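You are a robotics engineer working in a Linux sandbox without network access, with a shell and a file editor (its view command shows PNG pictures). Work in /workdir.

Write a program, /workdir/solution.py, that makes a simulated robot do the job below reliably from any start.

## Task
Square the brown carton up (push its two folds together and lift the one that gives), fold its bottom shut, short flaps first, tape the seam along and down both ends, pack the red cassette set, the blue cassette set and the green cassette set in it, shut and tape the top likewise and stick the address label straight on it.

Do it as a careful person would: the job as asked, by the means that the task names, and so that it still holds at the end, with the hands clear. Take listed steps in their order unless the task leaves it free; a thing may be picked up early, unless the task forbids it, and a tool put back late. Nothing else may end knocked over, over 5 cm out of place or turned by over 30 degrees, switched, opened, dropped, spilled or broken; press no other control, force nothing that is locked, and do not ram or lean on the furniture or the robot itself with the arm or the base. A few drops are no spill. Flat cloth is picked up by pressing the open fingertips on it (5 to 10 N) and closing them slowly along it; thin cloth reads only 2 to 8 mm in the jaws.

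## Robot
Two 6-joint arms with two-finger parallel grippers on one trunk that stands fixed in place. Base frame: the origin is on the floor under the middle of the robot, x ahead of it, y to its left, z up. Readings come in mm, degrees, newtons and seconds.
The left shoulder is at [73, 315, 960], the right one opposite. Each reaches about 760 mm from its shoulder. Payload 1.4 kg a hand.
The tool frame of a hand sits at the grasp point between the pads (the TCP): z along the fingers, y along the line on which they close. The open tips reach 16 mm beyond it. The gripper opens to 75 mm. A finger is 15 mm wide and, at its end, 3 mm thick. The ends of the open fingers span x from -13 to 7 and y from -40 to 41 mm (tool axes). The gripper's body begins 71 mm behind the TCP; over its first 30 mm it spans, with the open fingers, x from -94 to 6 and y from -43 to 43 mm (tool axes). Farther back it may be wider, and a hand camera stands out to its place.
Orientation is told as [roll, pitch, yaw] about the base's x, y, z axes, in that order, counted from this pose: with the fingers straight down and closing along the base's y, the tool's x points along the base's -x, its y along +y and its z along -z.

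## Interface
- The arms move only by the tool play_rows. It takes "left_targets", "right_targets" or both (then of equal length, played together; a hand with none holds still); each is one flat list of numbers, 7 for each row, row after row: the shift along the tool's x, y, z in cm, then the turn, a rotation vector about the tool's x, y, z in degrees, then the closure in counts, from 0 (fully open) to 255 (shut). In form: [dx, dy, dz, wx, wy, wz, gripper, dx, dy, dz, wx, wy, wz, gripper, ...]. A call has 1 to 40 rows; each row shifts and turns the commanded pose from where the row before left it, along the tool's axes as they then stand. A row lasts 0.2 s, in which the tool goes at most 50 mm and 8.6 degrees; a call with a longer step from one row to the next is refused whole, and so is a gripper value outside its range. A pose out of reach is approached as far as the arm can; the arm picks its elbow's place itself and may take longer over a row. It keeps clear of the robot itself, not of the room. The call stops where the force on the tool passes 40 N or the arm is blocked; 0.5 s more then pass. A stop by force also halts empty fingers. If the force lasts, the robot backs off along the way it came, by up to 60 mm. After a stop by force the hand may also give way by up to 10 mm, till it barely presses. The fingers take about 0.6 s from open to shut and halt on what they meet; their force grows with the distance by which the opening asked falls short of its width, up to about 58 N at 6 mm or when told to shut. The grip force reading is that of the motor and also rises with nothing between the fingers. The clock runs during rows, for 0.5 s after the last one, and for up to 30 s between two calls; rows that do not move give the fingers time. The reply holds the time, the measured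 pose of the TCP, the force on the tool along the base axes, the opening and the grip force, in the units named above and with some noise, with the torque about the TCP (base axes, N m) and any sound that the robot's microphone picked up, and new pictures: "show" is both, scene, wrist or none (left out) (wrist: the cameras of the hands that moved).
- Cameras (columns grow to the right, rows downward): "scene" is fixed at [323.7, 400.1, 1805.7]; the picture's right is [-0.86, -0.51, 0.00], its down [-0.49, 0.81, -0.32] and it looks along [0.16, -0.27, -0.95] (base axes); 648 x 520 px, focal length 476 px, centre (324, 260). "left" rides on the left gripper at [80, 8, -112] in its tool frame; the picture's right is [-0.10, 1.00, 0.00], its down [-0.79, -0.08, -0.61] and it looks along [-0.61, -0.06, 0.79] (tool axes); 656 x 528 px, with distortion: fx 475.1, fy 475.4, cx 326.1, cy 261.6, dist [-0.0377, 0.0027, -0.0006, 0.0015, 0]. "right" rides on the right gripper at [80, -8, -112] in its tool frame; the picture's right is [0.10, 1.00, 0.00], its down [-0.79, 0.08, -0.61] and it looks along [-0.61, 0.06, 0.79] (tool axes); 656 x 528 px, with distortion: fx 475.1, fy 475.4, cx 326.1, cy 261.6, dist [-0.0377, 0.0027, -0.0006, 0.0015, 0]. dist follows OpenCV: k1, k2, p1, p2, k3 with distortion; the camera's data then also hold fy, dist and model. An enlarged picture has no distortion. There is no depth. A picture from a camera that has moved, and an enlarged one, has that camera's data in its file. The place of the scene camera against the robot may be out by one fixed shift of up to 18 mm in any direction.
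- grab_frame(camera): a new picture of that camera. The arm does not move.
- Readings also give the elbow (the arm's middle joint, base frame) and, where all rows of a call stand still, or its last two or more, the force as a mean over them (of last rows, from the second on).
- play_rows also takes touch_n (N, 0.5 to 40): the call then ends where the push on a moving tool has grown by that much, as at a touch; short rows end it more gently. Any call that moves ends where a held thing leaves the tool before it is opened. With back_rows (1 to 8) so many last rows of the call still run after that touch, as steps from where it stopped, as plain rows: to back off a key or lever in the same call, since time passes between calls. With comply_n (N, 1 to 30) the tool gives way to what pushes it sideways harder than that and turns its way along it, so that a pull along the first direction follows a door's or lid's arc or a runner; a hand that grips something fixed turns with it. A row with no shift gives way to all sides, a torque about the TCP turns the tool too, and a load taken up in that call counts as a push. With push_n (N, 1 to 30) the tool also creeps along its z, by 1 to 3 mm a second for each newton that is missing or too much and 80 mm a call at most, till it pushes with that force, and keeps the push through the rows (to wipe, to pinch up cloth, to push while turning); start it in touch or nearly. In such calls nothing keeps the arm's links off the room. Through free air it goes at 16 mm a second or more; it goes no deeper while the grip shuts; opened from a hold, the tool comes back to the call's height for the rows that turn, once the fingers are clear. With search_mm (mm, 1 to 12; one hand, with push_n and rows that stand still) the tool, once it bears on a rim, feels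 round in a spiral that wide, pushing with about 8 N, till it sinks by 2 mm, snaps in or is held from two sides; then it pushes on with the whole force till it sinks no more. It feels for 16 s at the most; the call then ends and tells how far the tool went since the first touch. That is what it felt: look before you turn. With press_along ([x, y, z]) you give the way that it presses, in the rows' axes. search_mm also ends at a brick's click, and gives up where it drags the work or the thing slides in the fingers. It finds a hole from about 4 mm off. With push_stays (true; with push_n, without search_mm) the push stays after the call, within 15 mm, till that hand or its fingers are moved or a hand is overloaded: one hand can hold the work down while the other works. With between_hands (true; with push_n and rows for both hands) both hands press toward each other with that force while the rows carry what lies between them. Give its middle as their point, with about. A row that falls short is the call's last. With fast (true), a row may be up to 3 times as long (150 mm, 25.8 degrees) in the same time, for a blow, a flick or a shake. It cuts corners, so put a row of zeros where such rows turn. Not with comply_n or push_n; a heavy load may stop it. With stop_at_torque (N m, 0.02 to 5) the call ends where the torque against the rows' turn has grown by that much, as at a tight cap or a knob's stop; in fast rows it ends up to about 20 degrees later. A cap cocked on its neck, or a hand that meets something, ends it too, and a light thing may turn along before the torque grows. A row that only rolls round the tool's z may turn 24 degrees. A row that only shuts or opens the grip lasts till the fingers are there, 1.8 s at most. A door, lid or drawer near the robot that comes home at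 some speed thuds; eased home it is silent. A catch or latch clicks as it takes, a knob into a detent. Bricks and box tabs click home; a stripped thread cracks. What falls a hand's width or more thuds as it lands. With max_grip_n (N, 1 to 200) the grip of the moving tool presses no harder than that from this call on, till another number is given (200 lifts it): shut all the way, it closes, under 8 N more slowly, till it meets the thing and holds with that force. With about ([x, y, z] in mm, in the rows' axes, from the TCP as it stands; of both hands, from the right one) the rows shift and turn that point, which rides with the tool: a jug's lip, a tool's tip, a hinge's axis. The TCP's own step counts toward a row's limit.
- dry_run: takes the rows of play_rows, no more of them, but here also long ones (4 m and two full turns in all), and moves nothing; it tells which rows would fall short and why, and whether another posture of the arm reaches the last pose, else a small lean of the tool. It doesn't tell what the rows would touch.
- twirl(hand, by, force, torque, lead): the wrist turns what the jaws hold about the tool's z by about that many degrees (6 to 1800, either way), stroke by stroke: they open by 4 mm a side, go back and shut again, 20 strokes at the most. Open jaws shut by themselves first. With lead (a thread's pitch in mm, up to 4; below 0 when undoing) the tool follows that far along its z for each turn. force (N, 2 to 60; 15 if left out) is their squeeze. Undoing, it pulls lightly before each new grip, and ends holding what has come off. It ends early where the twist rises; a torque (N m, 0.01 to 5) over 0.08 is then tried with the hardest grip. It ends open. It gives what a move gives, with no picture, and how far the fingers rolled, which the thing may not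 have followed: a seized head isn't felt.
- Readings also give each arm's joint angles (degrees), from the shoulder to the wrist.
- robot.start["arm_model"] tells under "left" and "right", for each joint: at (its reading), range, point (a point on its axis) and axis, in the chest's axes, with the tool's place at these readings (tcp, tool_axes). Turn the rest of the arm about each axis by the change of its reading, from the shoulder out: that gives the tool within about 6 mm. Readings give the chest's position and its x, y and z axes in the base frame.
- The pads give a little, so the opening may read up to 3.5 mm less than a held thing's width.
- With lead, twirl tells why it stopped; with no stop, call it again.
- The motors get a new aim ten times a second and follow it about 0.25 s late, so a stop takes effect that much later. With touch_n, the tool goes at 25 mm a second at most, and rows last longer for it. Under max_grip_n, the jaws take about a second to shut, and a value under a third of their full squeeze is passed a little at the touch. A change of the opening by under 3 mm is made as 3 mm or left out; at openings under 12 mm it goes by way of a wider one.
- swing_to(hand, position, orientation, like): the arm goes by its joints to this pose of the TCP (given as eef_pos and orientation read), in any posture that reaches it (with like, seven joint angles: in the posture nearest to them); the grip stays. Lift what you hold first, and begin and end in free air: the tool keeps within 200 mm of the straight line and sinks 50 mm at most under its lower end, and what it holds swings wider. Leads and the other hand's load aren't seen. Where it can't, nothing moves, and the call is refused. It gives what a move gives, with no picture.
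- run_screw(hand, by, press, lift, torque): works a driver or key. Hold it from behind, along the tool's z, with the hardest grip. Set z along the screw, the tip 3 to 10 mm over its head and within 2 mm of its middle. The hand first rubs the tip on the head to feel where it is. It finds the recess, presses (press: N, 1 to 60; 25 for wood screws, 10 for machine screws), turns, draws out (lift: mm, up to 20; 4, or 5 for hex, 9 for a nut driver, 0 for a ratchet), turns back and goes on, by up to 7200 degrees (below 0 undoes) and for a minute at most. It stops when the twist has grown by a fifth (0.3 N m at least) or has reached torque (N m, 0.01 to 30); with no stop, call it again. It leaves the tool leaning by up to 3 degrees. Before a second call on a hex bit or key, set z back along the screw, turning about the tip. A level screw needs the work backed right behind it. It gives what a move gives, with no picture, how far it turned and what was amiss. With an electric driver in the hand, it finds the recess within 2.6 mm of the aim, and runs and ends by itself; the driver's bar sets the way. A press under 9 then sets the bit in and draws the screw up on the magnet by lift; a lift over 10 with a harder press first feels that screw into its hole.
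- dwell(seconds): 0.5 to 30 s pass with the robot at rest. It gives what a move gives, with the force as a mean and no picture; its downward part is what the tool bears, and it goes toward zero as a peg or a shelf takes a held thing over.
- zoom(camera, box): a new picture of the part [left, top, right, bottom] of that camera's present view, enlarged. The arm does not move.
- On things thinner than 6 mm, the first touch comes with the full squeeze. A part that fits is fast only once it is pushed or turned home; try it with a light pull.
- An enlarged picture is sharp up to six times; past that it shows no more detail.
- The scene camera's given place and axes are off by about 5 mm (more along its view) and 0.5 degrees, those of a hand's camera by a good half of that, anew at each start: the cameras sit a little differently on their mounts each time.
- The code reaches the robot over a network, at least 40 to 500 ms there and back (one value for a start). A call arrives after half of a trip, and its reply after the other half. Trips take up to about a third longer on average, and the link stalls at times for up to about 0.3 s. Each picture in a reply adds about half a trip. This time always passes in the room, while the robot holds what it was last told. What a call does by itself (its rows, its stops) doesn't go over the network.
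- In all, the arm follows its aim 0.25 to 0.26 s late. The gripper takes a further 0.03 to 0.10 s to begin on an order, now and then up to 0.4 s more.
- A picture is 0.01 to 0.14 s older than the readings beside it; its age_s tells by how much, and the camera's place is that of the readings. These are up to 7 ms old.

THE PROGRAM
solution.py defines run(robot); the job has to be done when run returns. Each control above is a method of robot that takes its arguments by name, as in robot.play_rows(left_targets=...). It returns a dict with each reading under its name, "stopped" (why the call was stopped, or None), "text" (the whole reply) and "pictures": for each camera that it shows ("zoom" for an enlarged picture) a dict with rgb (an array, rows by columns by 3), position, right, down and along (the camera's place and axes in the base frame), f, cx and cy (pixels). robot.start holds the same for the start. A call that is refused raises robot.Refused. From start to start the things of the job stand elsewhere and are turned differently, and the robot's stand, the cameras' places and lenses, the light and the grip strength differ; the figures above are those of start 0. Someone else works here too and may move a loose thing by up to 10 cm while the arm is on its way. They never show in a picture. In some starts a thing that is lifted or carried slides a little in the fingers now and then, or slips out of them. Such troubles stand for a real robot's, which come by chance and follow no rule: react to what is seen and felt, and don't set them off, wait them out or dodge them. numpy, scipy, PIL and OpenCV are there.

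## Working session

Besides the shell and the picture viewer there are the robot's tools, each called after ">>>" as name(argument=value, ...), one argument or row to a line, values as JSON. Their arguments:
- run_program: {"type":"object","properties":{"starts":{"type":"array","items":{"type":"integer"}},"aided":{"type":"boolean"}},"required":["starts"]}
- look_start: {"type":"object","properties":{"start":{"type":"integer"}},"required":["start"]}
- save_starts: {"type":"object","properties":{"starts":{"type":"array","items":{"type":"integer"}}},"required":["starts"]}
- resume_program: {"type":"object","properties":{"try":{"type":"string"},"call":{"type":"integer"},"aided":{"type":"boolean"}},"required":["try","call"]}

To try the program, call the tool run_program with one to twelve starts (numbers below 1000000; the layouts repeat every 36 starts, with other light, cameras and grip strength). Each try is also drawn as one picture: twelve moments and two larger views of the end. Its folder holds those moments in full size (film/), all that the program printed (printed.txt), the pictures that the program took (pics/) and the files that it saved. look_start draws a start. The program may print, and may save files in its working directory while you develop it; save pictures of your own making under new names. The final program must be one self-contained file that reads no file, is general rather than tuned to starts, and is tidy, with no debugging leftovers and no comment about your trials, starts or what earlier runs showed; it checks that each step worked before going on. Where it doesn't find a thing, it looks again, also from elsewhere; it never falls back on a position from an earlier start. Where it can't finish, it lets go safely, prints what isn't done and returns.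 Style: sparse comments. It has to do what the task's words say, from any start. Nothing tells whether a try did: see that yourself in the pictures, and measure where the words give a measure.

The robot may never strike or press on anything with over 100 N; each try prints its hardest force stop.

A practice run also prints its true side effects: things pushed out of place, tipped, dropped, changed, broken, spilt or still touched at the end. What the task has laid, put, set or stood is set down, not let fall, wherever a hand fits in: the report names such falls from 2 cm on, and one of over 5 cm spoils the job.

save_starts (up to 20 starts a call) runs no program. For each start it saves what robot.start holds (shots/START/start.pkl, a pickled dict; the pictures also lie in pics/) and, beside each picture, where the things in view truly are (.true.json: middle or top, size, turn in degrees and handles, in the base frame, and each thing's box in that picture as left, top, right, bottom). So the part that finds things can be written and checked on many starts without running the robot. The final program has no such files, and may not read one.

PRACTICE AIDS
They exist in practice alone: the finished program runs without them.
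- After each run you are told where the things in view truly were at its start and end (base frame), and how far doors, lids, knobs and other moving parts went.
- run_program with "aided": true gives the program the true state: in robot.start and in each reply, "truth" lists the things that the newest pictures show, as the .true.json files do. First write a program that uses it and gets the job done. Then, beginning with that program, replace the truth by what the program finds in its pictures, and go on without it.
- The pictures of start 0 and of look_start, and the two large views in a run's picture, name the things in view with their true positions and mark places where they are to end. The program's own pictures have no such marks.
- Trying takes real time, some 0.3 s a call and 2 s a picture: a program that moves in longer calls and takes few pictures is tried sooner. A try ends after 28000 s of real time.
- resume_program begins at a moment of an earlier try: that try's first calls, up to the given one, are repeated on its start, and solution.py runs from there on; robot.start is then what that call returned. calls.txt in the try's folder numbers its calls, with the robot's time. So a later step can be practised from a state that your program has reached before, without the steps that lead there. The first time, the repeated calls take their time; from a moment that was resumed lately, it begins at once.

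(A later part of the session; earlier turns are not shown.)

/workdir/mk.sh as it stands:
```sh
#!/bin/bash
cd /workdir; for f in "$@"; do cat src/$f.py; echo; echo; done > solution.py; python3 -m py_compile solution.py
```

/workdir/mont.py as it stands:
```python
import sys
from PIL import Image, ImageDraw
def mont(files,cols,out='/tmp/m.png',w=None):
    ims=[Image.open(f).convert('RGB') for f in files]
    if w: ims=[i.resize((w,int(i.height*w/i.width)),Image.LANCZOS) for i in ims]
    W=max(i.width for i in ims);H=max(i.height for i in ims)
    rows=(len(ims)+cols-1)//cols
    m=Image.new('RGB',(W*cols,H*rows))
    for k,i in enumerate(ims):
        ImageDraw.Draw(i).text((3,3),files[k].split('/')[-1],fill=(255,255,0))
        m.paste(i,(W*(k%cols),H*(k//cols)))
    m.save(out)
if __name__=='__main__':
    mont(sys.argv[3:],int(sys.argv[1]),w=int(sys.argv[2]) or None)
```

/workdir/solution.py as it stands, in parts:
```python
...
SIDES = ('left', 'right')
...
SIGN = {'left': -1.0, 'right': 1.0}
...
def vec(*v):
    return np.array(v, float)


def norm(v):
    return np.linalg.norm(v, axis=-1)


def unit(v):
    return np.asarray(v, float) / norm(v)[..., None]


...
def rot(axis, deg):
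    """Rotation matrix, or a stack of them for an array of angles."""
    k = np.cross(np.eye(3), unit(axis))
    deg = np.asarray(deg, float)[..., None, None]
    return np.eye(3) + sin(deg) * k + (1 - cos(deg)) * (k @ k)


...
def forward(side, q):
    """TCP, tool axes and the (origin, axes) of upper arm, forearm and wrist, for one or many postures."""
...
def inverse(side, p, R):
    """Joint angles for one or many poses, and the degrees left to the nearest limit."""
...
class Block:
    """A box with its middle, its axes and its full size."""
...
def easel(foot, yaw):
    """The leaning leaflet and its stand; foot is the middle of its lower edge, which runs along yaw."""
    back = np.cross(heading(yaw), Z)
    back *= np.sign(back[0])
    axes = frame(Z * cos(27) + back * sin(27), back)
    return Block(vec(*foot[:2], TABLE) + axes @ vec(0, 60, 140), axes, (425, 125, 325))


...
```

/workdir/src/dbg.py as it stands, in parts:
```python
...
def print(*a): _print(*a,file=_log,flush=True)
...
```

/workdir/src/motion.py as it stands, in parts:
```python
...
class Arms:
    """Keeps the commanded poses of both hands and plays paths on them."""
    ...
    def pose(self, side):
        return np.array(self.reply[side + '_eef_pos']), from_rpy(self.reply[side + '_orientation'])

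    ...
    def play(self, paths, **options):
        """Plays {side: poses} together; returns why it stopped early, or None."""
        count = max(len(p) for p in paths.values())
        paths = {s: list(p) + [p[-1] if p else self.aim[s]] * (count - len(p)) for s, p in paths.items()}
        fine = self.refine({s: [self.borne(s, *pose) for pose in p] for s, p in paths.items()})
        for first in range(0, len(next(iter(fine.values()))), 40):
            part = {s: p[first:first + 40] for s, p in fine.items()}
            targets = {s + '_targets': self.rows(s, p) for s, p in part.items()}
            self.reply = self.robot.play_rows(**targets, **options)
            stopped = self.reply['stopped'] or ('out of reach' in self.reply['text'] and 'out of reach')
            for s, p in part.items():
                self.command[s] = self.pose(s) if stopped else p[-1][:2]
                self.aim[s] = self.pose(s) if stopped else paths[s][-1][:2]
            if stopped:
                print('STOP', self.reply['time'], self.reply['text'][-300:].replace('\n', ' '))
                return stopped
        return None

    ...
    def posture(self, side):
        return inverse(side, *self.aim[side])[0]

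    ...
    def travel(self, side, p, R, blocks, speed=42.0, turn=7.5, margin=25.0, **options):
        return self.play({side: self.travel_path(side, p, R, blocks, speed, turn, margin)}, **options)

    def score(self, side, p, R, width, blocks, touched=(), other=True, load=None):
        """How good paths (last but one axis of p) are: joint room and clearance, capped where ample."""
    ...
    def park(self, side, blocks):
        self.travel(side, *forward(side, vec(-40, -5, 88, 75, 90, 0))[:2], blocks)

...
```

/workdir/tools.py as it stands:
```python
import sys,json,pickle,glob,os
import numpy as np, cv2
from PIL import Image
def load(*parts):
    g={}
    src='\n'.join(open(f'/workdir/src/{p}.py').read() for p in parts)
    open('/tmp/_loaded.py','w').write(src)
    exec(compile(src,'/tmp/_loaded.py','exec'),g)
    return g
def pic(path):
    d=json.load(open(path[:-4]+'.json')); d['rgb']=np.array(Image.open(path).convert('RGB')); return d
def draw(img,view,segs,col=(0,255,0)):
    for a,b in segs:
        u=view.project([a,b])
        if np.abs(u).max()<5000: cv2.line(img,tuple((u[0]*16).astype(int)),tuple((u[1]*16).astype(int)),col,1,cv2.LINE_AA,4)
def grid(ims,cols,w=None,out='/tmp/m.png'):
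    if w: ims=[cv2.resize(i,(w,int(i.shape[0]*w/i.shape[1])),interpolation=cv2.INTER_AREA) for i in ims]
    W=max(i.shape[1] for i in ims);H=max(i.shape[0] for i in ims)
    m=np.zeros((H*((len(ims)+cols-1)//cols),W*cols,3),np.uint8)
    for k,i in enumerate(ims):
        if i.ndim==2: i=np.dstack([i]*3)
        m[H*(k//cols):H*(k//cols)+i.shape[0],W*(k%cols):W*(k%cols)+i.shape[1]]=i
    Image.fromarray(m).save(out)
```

```bash
cd /workdir
cat cal1.py; ls runs/006_start4/pics | wc -l; cat runs/006_start4/pics/$(ls runs/006_start4/pics | grep left.json | tail -1); python3 - <<'E'
import json,glob,numpy as np
for s in range(0,36):
    d=json.load(open(f'/workdir/shots/{s}/pics/000_scene.json')); print(s,np.round(d['position']).astype(int).tolist(),np.round(d['along'],2).tolist(),round(d['f']),end=' | ' if s%2==0 else '\n')
E
```

```text
from tools import *
globals().update(load('kin','cam'))
D=pickle.load(open('runs/006_start4/cal.pkl','rb'))
def box(c,yaw,s):
    R=rot(Z,yaw); P=lambda *v: np.array(c)+R@(np.array(v)*np.array(s)/2)
    return [(P(a,b,1),P(-a*b*b if k else a,b if k else -b,1)) for a,b in((1,1),(-1,-1)) for k in (0,1)]
R=rot(Z,17); C=lambda u,v,z: vec(406.3,-95.3,0)+R@vec(u,v,0)+Z*z
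segs=[(C(-100,-116,748),C(-100,116,748)),(C(240,-120,752),C(240,120,752)),(C(40,-120,752),C(240,-120,752)),(C(40,120,752),C(240,120,752)),(C(-100,-116,750),C(40,-116,750)),(C(-100,116,750),C(40,116,750)),(C(40,48,752),C(40,120,752)),(C(40,-48,752),C(40,-120,752))]
segs+=box((507,121,776),-166,(112,37,72))+box((522,195,776),177,(112,37,72))+box((369,-415,815),-102,(76,114,0))
if __name__=='__main__':
  ims=[]
  for i in (1,3,10,14,18,22):
    v=View(D[i][3]); im=v.rgb.copy(); draw(im,v,segs); ims.append(im)
  grid(ims,3)
56
{"position": [209.4, 81.8, 1016.4], "right": [-0.517, 0.3449, -0.7834], "down": [0.6422, 0.7614, -0.0885], "along": [0.5659, -0.5488, -0.6151], "f": 475.1, "cx": 326.1, "cy": 261.6, "fy": 475.4, "dist": [-0.0377, 0.0027, -0.0006, 0.0015, 0], "model": "radial", "age_s": 0.108}0 [324, 400, 1806] [0.16, -0.27, -0.95] 476 | 1 [64, 168, 2148] [0.26, -0.3, -0.92] 714
2 [318, -752, 1444] [0.0, 0.75, -0.66] 540 | 3 [54, 98, 1845] [0.38, -0.14, -0.92] 495
4 [-38, -127, 2158] [0.28, 0.1, -0.96] 714 | 5 [305, -63, 1819] [0.09, 0.13, -0.99] 597
6 [224, 185, 1796] [0.25, -0.05, -0.97] 629 | 7 [117, 5, 2191] [0.32, -0.03, -0.95] 714
8 [107, 111, 2164] [0.2, -0.06, -0.98] 680 | 9 [195, 56, 1880] [0.23, -0.05, -0.97] 534
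10 [328, 75, 1846] [0.18, 0.06, -0.98] 512 | 11 [311, 320, 1830] [0.12, -0.25, -0.96] 522
12 [331, -610, 1678] [0.02, 0.53, -0.85] 573 | 13 [193, 170, 1856] [0.04, -0.14, -0.99] 368
14 [305, 315, 1800] [0.25, -0.27, -0.93] 602 | 15 [111, -65, 1801] [0.26, 0.11, -0.96] 534
16 [69, -614, 1473] [0.3, 0.67, -0.68] 527 | 17 [336, 325, 1806] [0.15, -0.15, -0.98] 487
18 [200, -105, 1875] [0.15, 0.09, -0.99] 469 | 19 [189, -290, 1794] [0.18, 0.27, -0.95] 612
20 [287, 256, 1820] [0.14, -0.14, -0.98] 486 | 21 [226, 76, 1795] [0.2, -0.07, -0.98] 538
22 [224, 62, 1839] [0.19, -0.0, -0.98] 505 | 23 [335, -262, 1763] [0.12, 0.24, -0.96] 427
24 [298, 743, 1569] [0.12, -0.58, -0.81] 664 | 25 [298, -191, 1800] [0.11, 0.28, -0.95] 444
26 [192, -54, 1852] [0.16, 0.19, -0.97] 449 | 27 [434, -684, 1441] [-0.17, 0.77, -0.62] 542
28 [63, 124, 1802] [0.23, -0.21, -0.95] 591 | 29 [76, -36, 1766] [0.25, 0.02, -0.97] 601
30 [146, 2, 1838] [0.06, 0.08, -1.0] 449 | 31 [140, 343, 1765] [0.1, -0.26, -0.96] 546
32 [101, 174, 1823] [0.2, -0.12, -0.97] 511 | 33 [-2, -192, 2075] [0.24, 0.17, -0.95] 673
34 [144, 202, 1793] [0.24, -0.11, -0.96] 525 | 35 [179, 349, 1774] [0.16, -0.29, -0.95] 467
```

```bash
cd /workdir; python3 mont.py 4 470 $(for s in 0 1 2 7 8 12 16 18 24 27 30 33; do echo shots/$s/pics/000_scene.png; done)
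```

```text
(no output)
```

View /tmp/m.png

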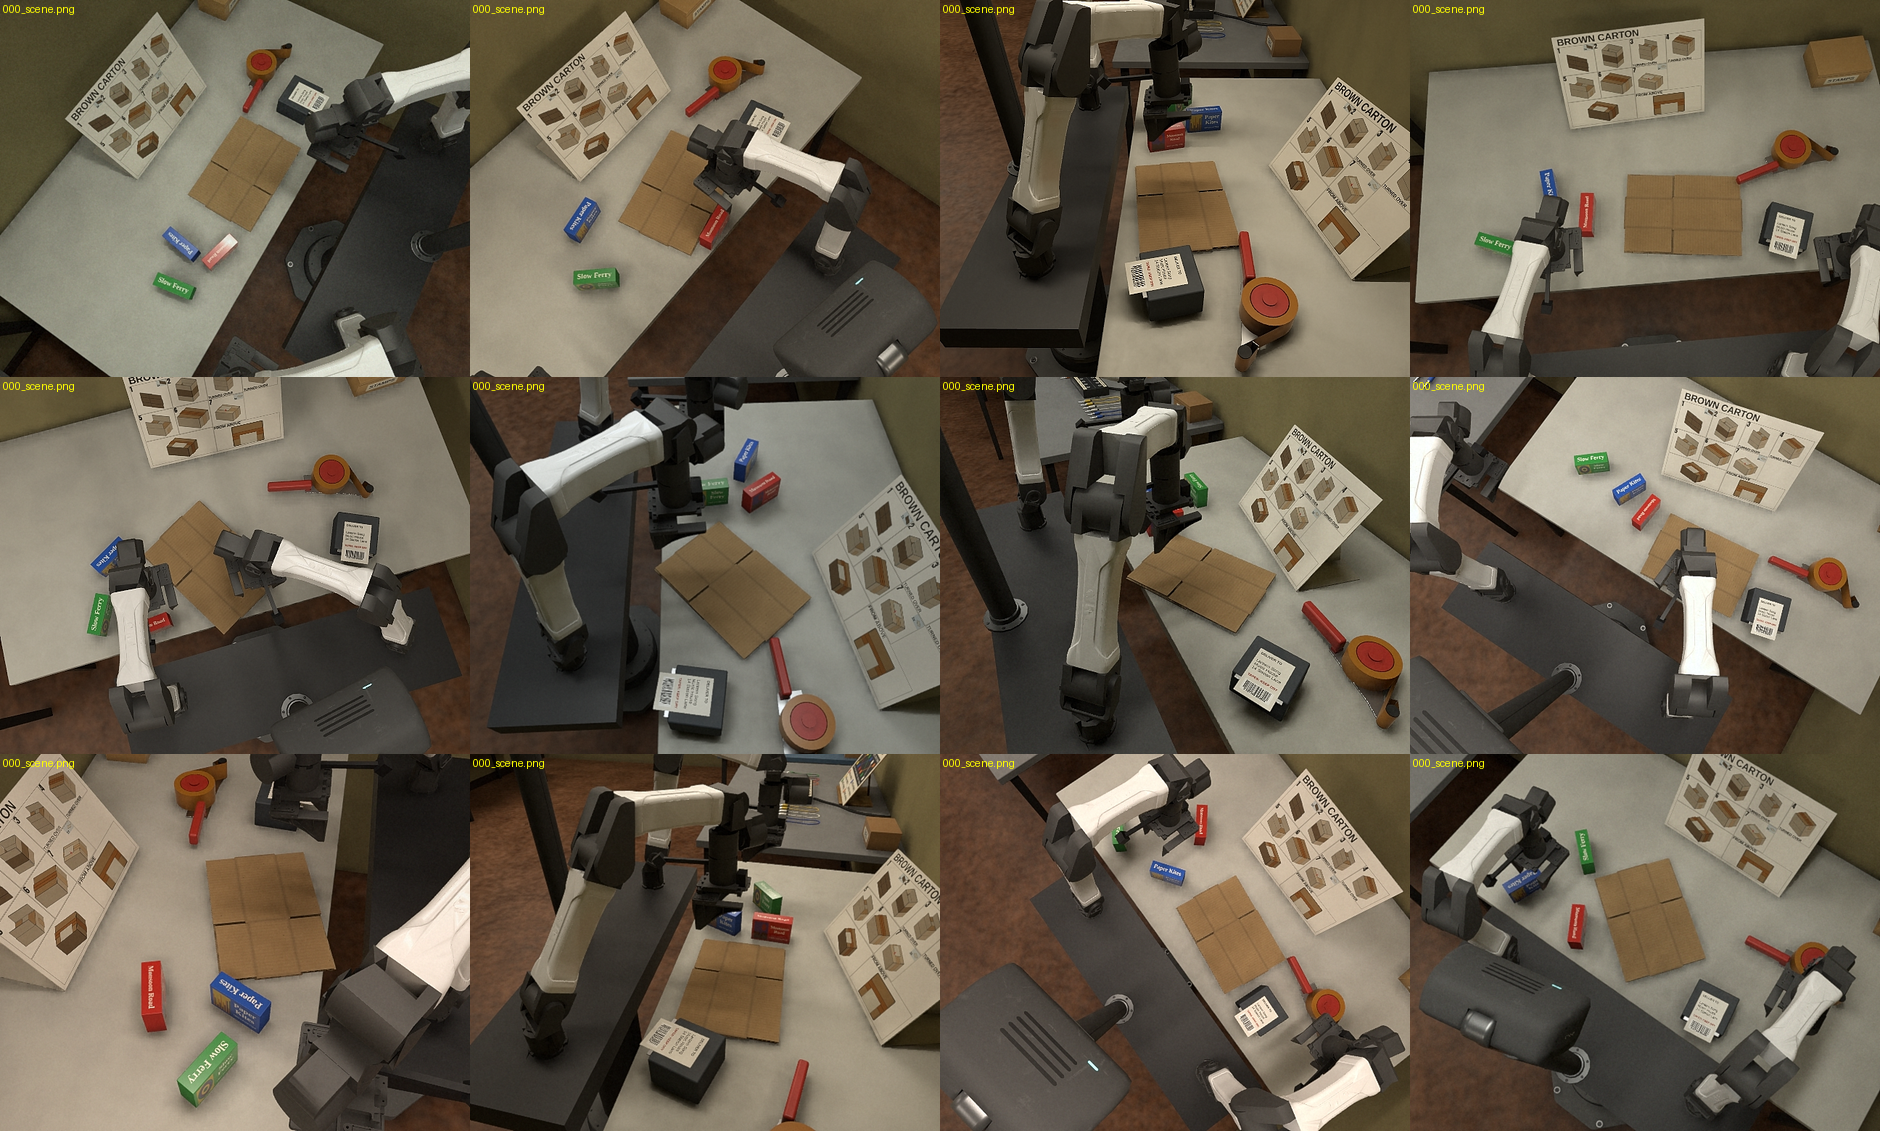

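```bash
cd /workdir; python3 - <<'E'
s=open('src/motion.py').read()
s=s.replace("""            for s, p in part.items():
                self.command[s] = self.pose(s) if stopped else p[-1][:2]
                self.aim[s] = self.pose(s) if stopped else paths[s][-1][:2]
""","""            for s, p in part.items():
                self.command[s] = self.pose(s) if stopped else p[-1][:2]
                self.aim[s] = self.pose(s) if stopped else paths[s][-1][:2]
            if self.reply['stopped']:
                self.command = {s: self.pose(s) for s in SIDES}
""")
open('src/motion.py','w').write(s)
E
cat > src/x7.py <<'E'
def looking(side,eye,target,roll,off=12):
    along=unit(target-eye); down=unit(np.cross(along,np.cross(along,Z))) ; down=rot(along,roll)@-down
    C=np.column_stack([np.cross(down,along),down,along])@rot(X,-off)
    s=-SIGN[side]; M=np.column_stack([vec(-0.10*s,1,0),vec(-0.79,-0.08*s,-0.61),vec(-0.61,-0.06*s,0.79)])
    R=Rot.from_matrix(C@M.T).as_matrix(); return eye-R@vec(80,8*s,-112),R
def run(robot):
    a=Arms(robot); low=Block((600,0,740),0,(1200,2400,190)); leaf=easel((580,0),90); leaf.size[0]=900
    for s in SIDES: a.park(s,[low,leaf])
    r=robot.grab_frame(camera='scene'); out=[('scene',r['pictures']['scene'],None,r.get('truth'))]
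    H,W=r['pictures']['scene']['rgb'].shape[:2]
    for i in range(3):
        for j in range(3):
            r=robot.zoom(camera='scene',box=[int(i*W*.31),int(j*H*.31),int(i*W*.31+W*.38),int(j*H*.31+H*.38)]); out.append(('scene',r['pictures'].get('zoom'),None,r.get('truth')))
    rng=np.random.default_rng(3)
    for s in SIDES:
        views=[]; y=-SIGN[s]
        while len(views)<22:
            table=len(views)>=14
            target=vec(rng.uniform(380,520),y*rng.uniform(50,380),760) if table else vec(760,0,880)
            eye=vec(rng.uniform(120,520),y*rng.uniform(-100,520),rng.uniform(950,1400))
            p,R=looking(s,eye,target,rng.uniform(-130,130))
            if not 300<norm(eye-target)<(480 if table else 650) or a.score(s,p[None,None],R[None,None],75,[low,leaf])[0]<12: continue
            views.append(inverse(s,p,R)[0])
        while views:
            i=int(np.argmin([np.abs(q-a.posture(s)).max() for q in views])); q=views.pop(i)
            try: a.travel(s,*forward(s,q)[:2],[low,leaf],speed=46,turn=8,show='wrist')
            except Trouble: continue
            out.append((s,a.reply['pictures'][s],a.pose(s),a.reply.get('truth')))
        a.park(s,[low,leaf])
    if robot.__class__.__name__!='Fake': pickle.dump(out,open('cal.pkl','wb'))
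E
./mk.sh kin space motion box steps shut tape dbg x7 && time python3 fake.py 13; python3 - <<'E'
import sys; sys.path.insert(0,'/workdir')
from tools import *
g={}; exec(open('/workdir/solution.py').read(),g); np=g['np']
p,R=g['looking']('left',np.array([200,0,1000.]),np.array([700,0,1000.]),0); print(p,R)
E
```

```text
[ 335.8   -0.1 1023.9] [[-0.4 -0.   0.9]
 [-0.1  1.  -0. ]
 [-0.9 -0.1 -0.4]]
real	0m2.206s
user	0m2.009s
sys	0m0.105s
```

>>> run_program(
  starts=[13,2,7,24],
  aided=true,
)

```text
start 13: the program ran to its end; ended at 110 s after 58 calls; force stops 0; side effects: none; picture: runs/053_start13/film.png
truly, at the start (base frame, mm): brown carton middle [487.0, 71.0, 742.0], turned -88.0 degrees; cassette set middle [334.0, 405.0, 776.0], turned -81.0 degrees; brown carton inside top [444.0, 70.0, 813.0], turned -88.0 degrees; cassette set middle [346.0, 212.0, 776.0], turned 174.0 degrees; cassette set middle [508.0, 344.0, 776.0], turned -116.0 degrees; address label middle [305.0, -424.0, 815.0], turned -71.0 degrees; brown carton back bottom flap middle [408.0, -72.0, 751.0], turned to 0.0 degrees (shut 90.0, open 0.0); brown carton front bottom flap middle [403.0, 68.0, 742.0], turned to 0.0 degrees (shut 90.0, open 0.0); brown carton left bottom flap middle [406.0, 98.0, 748.0], turned to 0.0 degrees (shut 90.0, open 0.0); brown carton back wall middle [492.0, -68.0, 751.0], turned to 178.0 degrees (shut 90.0, open 0.0); brown carton left wall middle [485.0, 102.0, 748.0], turned to 2.0 degrees (shut 90.0, open 0.0); brown carton back top flap middle [576.0, -65.0, 751.0], turned to 0.0 degrees (shut 90.0, open 0.0); brown carton front top flap middle [570.0, 75.0, 742.0], turned to 0.0 degrees (shut 90.0, open 0.0); brown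 carton left top flap middle [565.0, 105.0, 748.0], turned to 0.0 degrees (shut 90.0, open 0.0); label feeder middle [330.0, -416.0, 777.0], turned -71.0 degrees
truly, at the end (base frame, mm): brown carton middle [487.0, 71.0, 742.0], turned -88.0 degrees; cassette set middle [334.0, 405.0, 776.0], turned -81.0 degrees; brown carton inside top [444.0, 70.0, 813.0], turned -88.0 degrees; cassette set middle [346.0, 212.0, 776.0], turned 174.0 degrees; cassette set middle [508.0, 344.0, 776.0], turned -116.0 degrees; address label middle [305.0, -424.0, 815.0], turned -71.0 degrees; label feeder middle [330.0, -416.0, 777.0], turned -71.0 degrees; red tape gun middle [538.0, -452.0, 769.0], turned -99.0 degrees
truly, parts that move: brown carton back bottom flap turns from 90 (shut) to 0 (open) degrees: 0 at the start, 0 to 0 on the way, 0 at the end; brown carton front bottom flap turns from 90 (shut) to 0 (open) degrees: 0 at the start, 0 to 0 on the way, 0 at the end; brown carton left bottom flap turns from 90 (shut) to 0 (open) degrees: 0 at the start, 0 to 0 on the way, 0 at the end; brown carton back wall turns from 90 (shut) to 0 (open) degrees: 178 at the start, 178 to 178 on the way, 178 at the end; brown carton left wall turns from 90 (shut) to 0 (open) degrees: 2 at the start, 2 to 2 on the way, 2 at the end; brown carton back top flap turns from 90 (shut) to 0 (open) degrees: 0 at the start, 0 to 0 on the way, 0 at the end; brown carton front top flap turns from 90 (shut) to 0 (open) degrees: 0 at the start, 0 to 0 on the way, 0 at the end; brown carton left top flap turns from 90 (shut) to 0 (open) degrees: 0 at the start, 0 to 0 on the way, 0 at the end

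start 2: the program ran to its end; ended at 121 s after 58 calls; force stops 0; side effects: none; picture: runs/053_start2/film.png
truly, at the start (base frame, mm): brown carton middle [332.0, 62.0, 742.0], turned -83.0 degrees; cassette set middle [292.0, 254.0, 776.0], turned -165.0 degrees; brown carton inside top [290.0, 57.0, 814.0], turned -83.0 degrees; cassette set middle [414.0, 362.0, 776.0], turned 10.0 degrees; cassette set middle [336.0, 498.0, 776.0], turned -124.0 degrees; address label middle [283.0, -289.0, 815.0], turned -77.0 degrees; brown carton front bottom flap middle [248.0, 52.0, 742.0], turned to 0.0 degrees (shut 90.0, open 0.0); brown carton left bottom flap middle [249.0, 83.0, 748.0], turned to 0.0 degrees (shut 90.0, open 0.0); brown carton back bottom flap middle [264.0, -87.0, 750.0], turned to 0.0 degrees (shut 90.0, open 0.0); brown carton left wall middle [328.0, 92.0, 748.0], turned to 2.0 degrees (shut 90.0, open 0.0); brown carton back wall middle [348.0, -77.0, 750.0], turned to 178.0 degrees (shut 90.0, open 0.0); brown carton right wall middle [351.0, -107.0, 744.0], turned to 2.0 degrees (shut 90.0, open 0.0); brown carton left top flap middle [408.0, 101.0, 748.0], turned to 0.0 degrees (shut 90.0, open 0.0); brown carton front top flap middle [415.0, 72.0, 742.0], turned to 0.0 degrees (shut 90.0, open 0.0); brown carton back top flap middle [431.0, -67.0, 750.0], turned to 0.0 degrees (shut 90.0, open 0.0); brown carton right top flap middle [431.0, -98.0, 744.0], turned to -0.0 degrees (shut 90.0, open 0.0)
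truly, at the end (base frame, mm): brown carton middle [332.0, 62.0, 742.0], turned -83.0 degrees; cassette set middle [292.0, 254.0, 776.0], turned -165.0 degrees; cassette set middle [414.0, 362.0, 776.0], turned 10.0 degrees; cassette set middle [336.0, 498.0, 776.0], turned -124.0 degrees; address label middle [283.0, -289.0, 815.0], turned -77.0 degrees; label feeder middle [308.0, -283.0, 777.0], turned -77.0 degrees; red tape gun middle [495.0, -298.0, 769.0], turned -91.0 degrees
truly, parts that move: brown carton front bottom flap turns from 90 (shut) to 0 (open) degrees: 0 at the start, 0 to 0 on the way, 0 at the end; brown carton left bottom flap turns from 90 (shut) to 0 (open) degrees: 0 at the start, 0 to 0 on the way, 0 at the end; brown carton back bottom flap turns from 90 (shut) to 0 (open) degrees: 0 at the start, 0 to 0 on the way, 0 at the end; brown carton left wall turns from 90 (shut) to 0 (open) degrees: 2 at the start, 2 to 2 on the way, 2 at the end; brown carton back wall turns from 90 (shut) to 0 (open) degrees: 178 at the start, 178 to 178 on the way, 178 at the end; brown carton right wall turns from 90 (shut) to 0 (open) degrees: 2 at the start, 2 to 2 on the way, 2 at the end; brown carton left top flap turns from 90 (shut) to 0 (open) degrees: 0 at the start, 0 to 0 on the way, 0 at the end; brown carton front top flap turns from 90 (shut) to 0 (open) degrees: 0 at the start, 0 to 0 on the way, 0 at the end

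start 7: the program ran to its end; ended at 122 s after 58 calls; force stops 0; side effects: none; picture: runs/053_start7/film.png
truly, at the start (base frame, mm): cassette set middle [532.0, 156.0, 776.0], turned -6.0 degrees; brown carton inside top [488.0, -45.0, 814.0], turned -97.0 degrees; cassette set middle [611.0, 258.0, 776.0], turned -171.0 degrees; cassette set middle [463.0, 408.0, 776.0], turned -111.0 degrees; address label middle [419.0, -389.0, 815.0], turned -112.0 degrees; label feeder middle [443.0, -398.0, 777.0], turned -112.0 degrees; brown carton left bottom flap middle [454.0, -10.0, 748.0], turned to 0.0 degrees (shut 90.0, open 0.0); brown carton front bottom flap middle [446.0, -40.0, 742.0], turned to 0.0 degrees (shut 90.0, open 0.0); brown carton right bottom flap middle [431.0, -209.0, 744.0], turned to -0.0 degrees (shut 90.0, open 0.0); brown carton left wall middle [533.0, -19.0, 748.0], turned to 2.0 degrees (shut 90.0, open 0.0); brown carton back bottom flap middle [431.0, -179.0, 750.0], turned to 0.0 degrees (shut 90.0, open 0.0); brown carton back wall middle [514.0, -188.0, 750.0], turned to 178.0 degrees (shut 90.0, open 0.0); brown carton left top flap middle [613.0, -28.0, 748.0], turned to 0.0 degrees (shut 90.0, open 0.0); brown carton front top flap middle [613.0, -59.0, 742.0], turned to 0.0 degrees (shut 90.0, open 0.0)
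truly, at the end (base frame, mm): brown carton middle [530.0, -49.0, 742.0], turned -97.0 degrees; cassette set middle [532.0, 156.0, 776.0], turned -6.0 degrees; brown carton inside top [488.0, -45.0, 814.0], turned -97.0 degrees; cassette set middle [611.0, 258.0, 776.0], turned -171.0 degrees; cassette set middle [463.0, 408.0, 776.0], turned -111.0 degrees; address label middle [419.0, -389.0, 815.0], turned -112.0 degrees; label feeder middle [443.0, -398.0, 777.0], turned -112.0 degrees
truly, parts that move: brown carton left bottom flap turns from 90 (shut) to 0 (open) degrees: 0 at the start, 0 to 0 on the way, 0 at the end; brown carton front bottom flap turns from 90 (shut) to 0 (open) degrees: 0 at the start, 0 to 0 on the way, 0 at the end; brown carton right bottom flap turns from 90 (shut) to 0 (open) degrees: -0 at the start, -0 to -0 on the way, -0 at the end; brown carton left wall turns from 90 (shut) to 0 (open) degrees: 2 at the start, 2 to 2 on the way, 2 at the end; brown carton back bottom flap turns from 90 (shut) to 0 (open) degrees: 0 at the start, 0 to 0 on the way, 0 at the end; brown carton back wall turns from 90 (shut) to 0 (open) degrees: 178 at the start, 178 to 178 on the way, 178 at the end; brown carton left top flap turns from 90 (shut) to 0 (open) degrees: 0 at the start, 0 to 0 on the way, 0 at the end; brown carton front top flap turns from 90 (shut) to 0 (open) degrees: 0 at the start, 0 to 0 on the way, 0 at the end

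start 24: the program ran to its end; ended at 142 s after 58 calls; force stops 0; side effects: none; picture: runs/053_start24/film.png
truly, at the start (base frame, mm): brown carton middle [349.0, 130.0, 742.0], turned -71.0 degrees; cassette set middle [541.0, 336.0, 776.0], turned 108.0 degrees; brown carton inside top [309.0, 117.0, 813.0], turned -71.0 degrees; cassette set middle [379.0, 317.0, 776.0], turned -24.0 degrees; cassette set middle [406.0, 455.0, 776.0], turned 62.0 degrees; address label middle [361.0, -273.0, 815.0], turned -92.0 degrees; brown carton back bottom flap middle [314.0, -29.0, 751.0], turned to 0.0 degrees (shut 90.0, open 0.0); brown carton back wall middle [394.0, -2.0, 751.0], turned to 178.0 degrees (shut 90.0, open 0.0); brown carton front bottom flap middle [270.0, 104.0, 742.0], turned to 0.0 degrees (shut 90.0, open 0.0); brown carton left bottom flap middle [264.0, 134.0, 748.0], turned to 0.0 degrees (shut 90.0, open 0.0); brown carton left wall middle [339.0, 159.0, 748.0], turned to 2.0 degrees (shut 90.0, open 0.0); brown carton back top flap middle [473.0, 25.0, 751.0], turned to 0.0 degrees (shut 90.0, open 0.0); brown carton front top flap middle [429.0, 157.0, 742.0], turned to 0.0 degrees (shut 90.0, open 0.0); brown carton left top flap middle [415.0, 184.0, 748.0], turned to 0.0 degrees (shut 90.0, open 0.0); label feeder middle [387.0, -274.0, 777.0], turned -92.0 degrees
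truly, at the end (base frame, mm): brown carton middle [349.0, 130.0, 742.0], turned -71.0 degrees; cassette set middle [541.0, 336.0, 776.0], turned 108.0 degrees; brown carton inside top [309.0, 117.0, 813.0], turned -71.0 degrees; cassette set middle [379.0, 317.0, 776.0], turned -24.0 degrees; cassette set middle [406.0, 455.0, 776.0], turned 62.0 degrees; address label middle [361.0, -273.0, 815.0], turned -92.0 degrees; label feeder middle [387.0, -274.0, 777.0], turned -92.0 degrees
truly, parts that move: brown carton back bottom flap turns from 90 (shut) to 0 (open) degrees: 0 at the start, 0 to 0 on the way, 0 at the end; brown carton back wall turns from 90 (shut) to 0 (open) degrees: 178 at the start, 178 to 178 on the way, 178 at the end; brown carton front bottom flap turns from 90 (shut) to 0 (open) degrees: 0 at the start, 0 to 0 on the way, 0 at the end; brown carton left bottom flap turns from 90 (shut) to 0 (open) degrees: 0 at the start, 0 to 0 on the way, 0 at the end; brown carton left wall turns from 90 (shut) to 0 (open) degrees: 2 at the start, 2 to 2 on the way, 2 at the end; brown carton back top flap turns from 90 (shut) to 0 (open) degrees: 0 at the start, 0 to 0 on the way, 0 at the end; brown carton front top flap turns from 90 (shut) to 0 (open) degrees: 0 at the start, 0 to 0 on the way, 0 at the end; brown carton left top flap turns from 90 (shut) to 0 (open) degrees: 0 at the start, 0 to 0 on the way, 0 at the end
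```

```bash
cd /workdir; ls; ls src; wc -l src/*.py; ls runs | tail -20
```

```text
__pycache__
cal1.py
crop.py
dry.pkl
ex.py
fake.py
flex.pkl
g1.py
g2.py
last.sh
lay.py
log.sh
log.txt
mk.sh
mont.py
pics
res.py
runs
shots
show.py
solution.py
src
start0
t1.py
t2.py
t3.py
t4.py
t5.py
t6.py
tab.py
tools.py
top.py
box.py
cam.py
dbg.py
kin.py
motion.py
res.py
shut.py
space.py
steps.py
tape.py
x0.py
x1.py
x2.py
x3.py
x4.py
x5.py
x6.py
x7.py
x_basic.py
   35 src/box.py
   24 src/cam.py
  116 src/dbg.py
  130 src/kin.py
  241 src/motion.py
    1 src/res.py
   94 src/shut.py
   73 src/space.py
  229 src/steps.py
   24 src/tape.py
   11 src/x0.py
   30 src/x1.py
   16 src/x2.py
   23 src/x3.py
   16 src/x4.py
   37 src/x5.py
   50 src/x6.py
   30 src/x7.py
   31 src/x_basic.py
 1211 total
039_start13
040_start13
041_start13
042_start13
043_start13
044_start13
045_start13
046_start13
047_start13
048_start13
049_start13
050_start13
051_start13
052_start13
052_start4
052_start5
053_start13
053_start2
053_start24
053_start7
```

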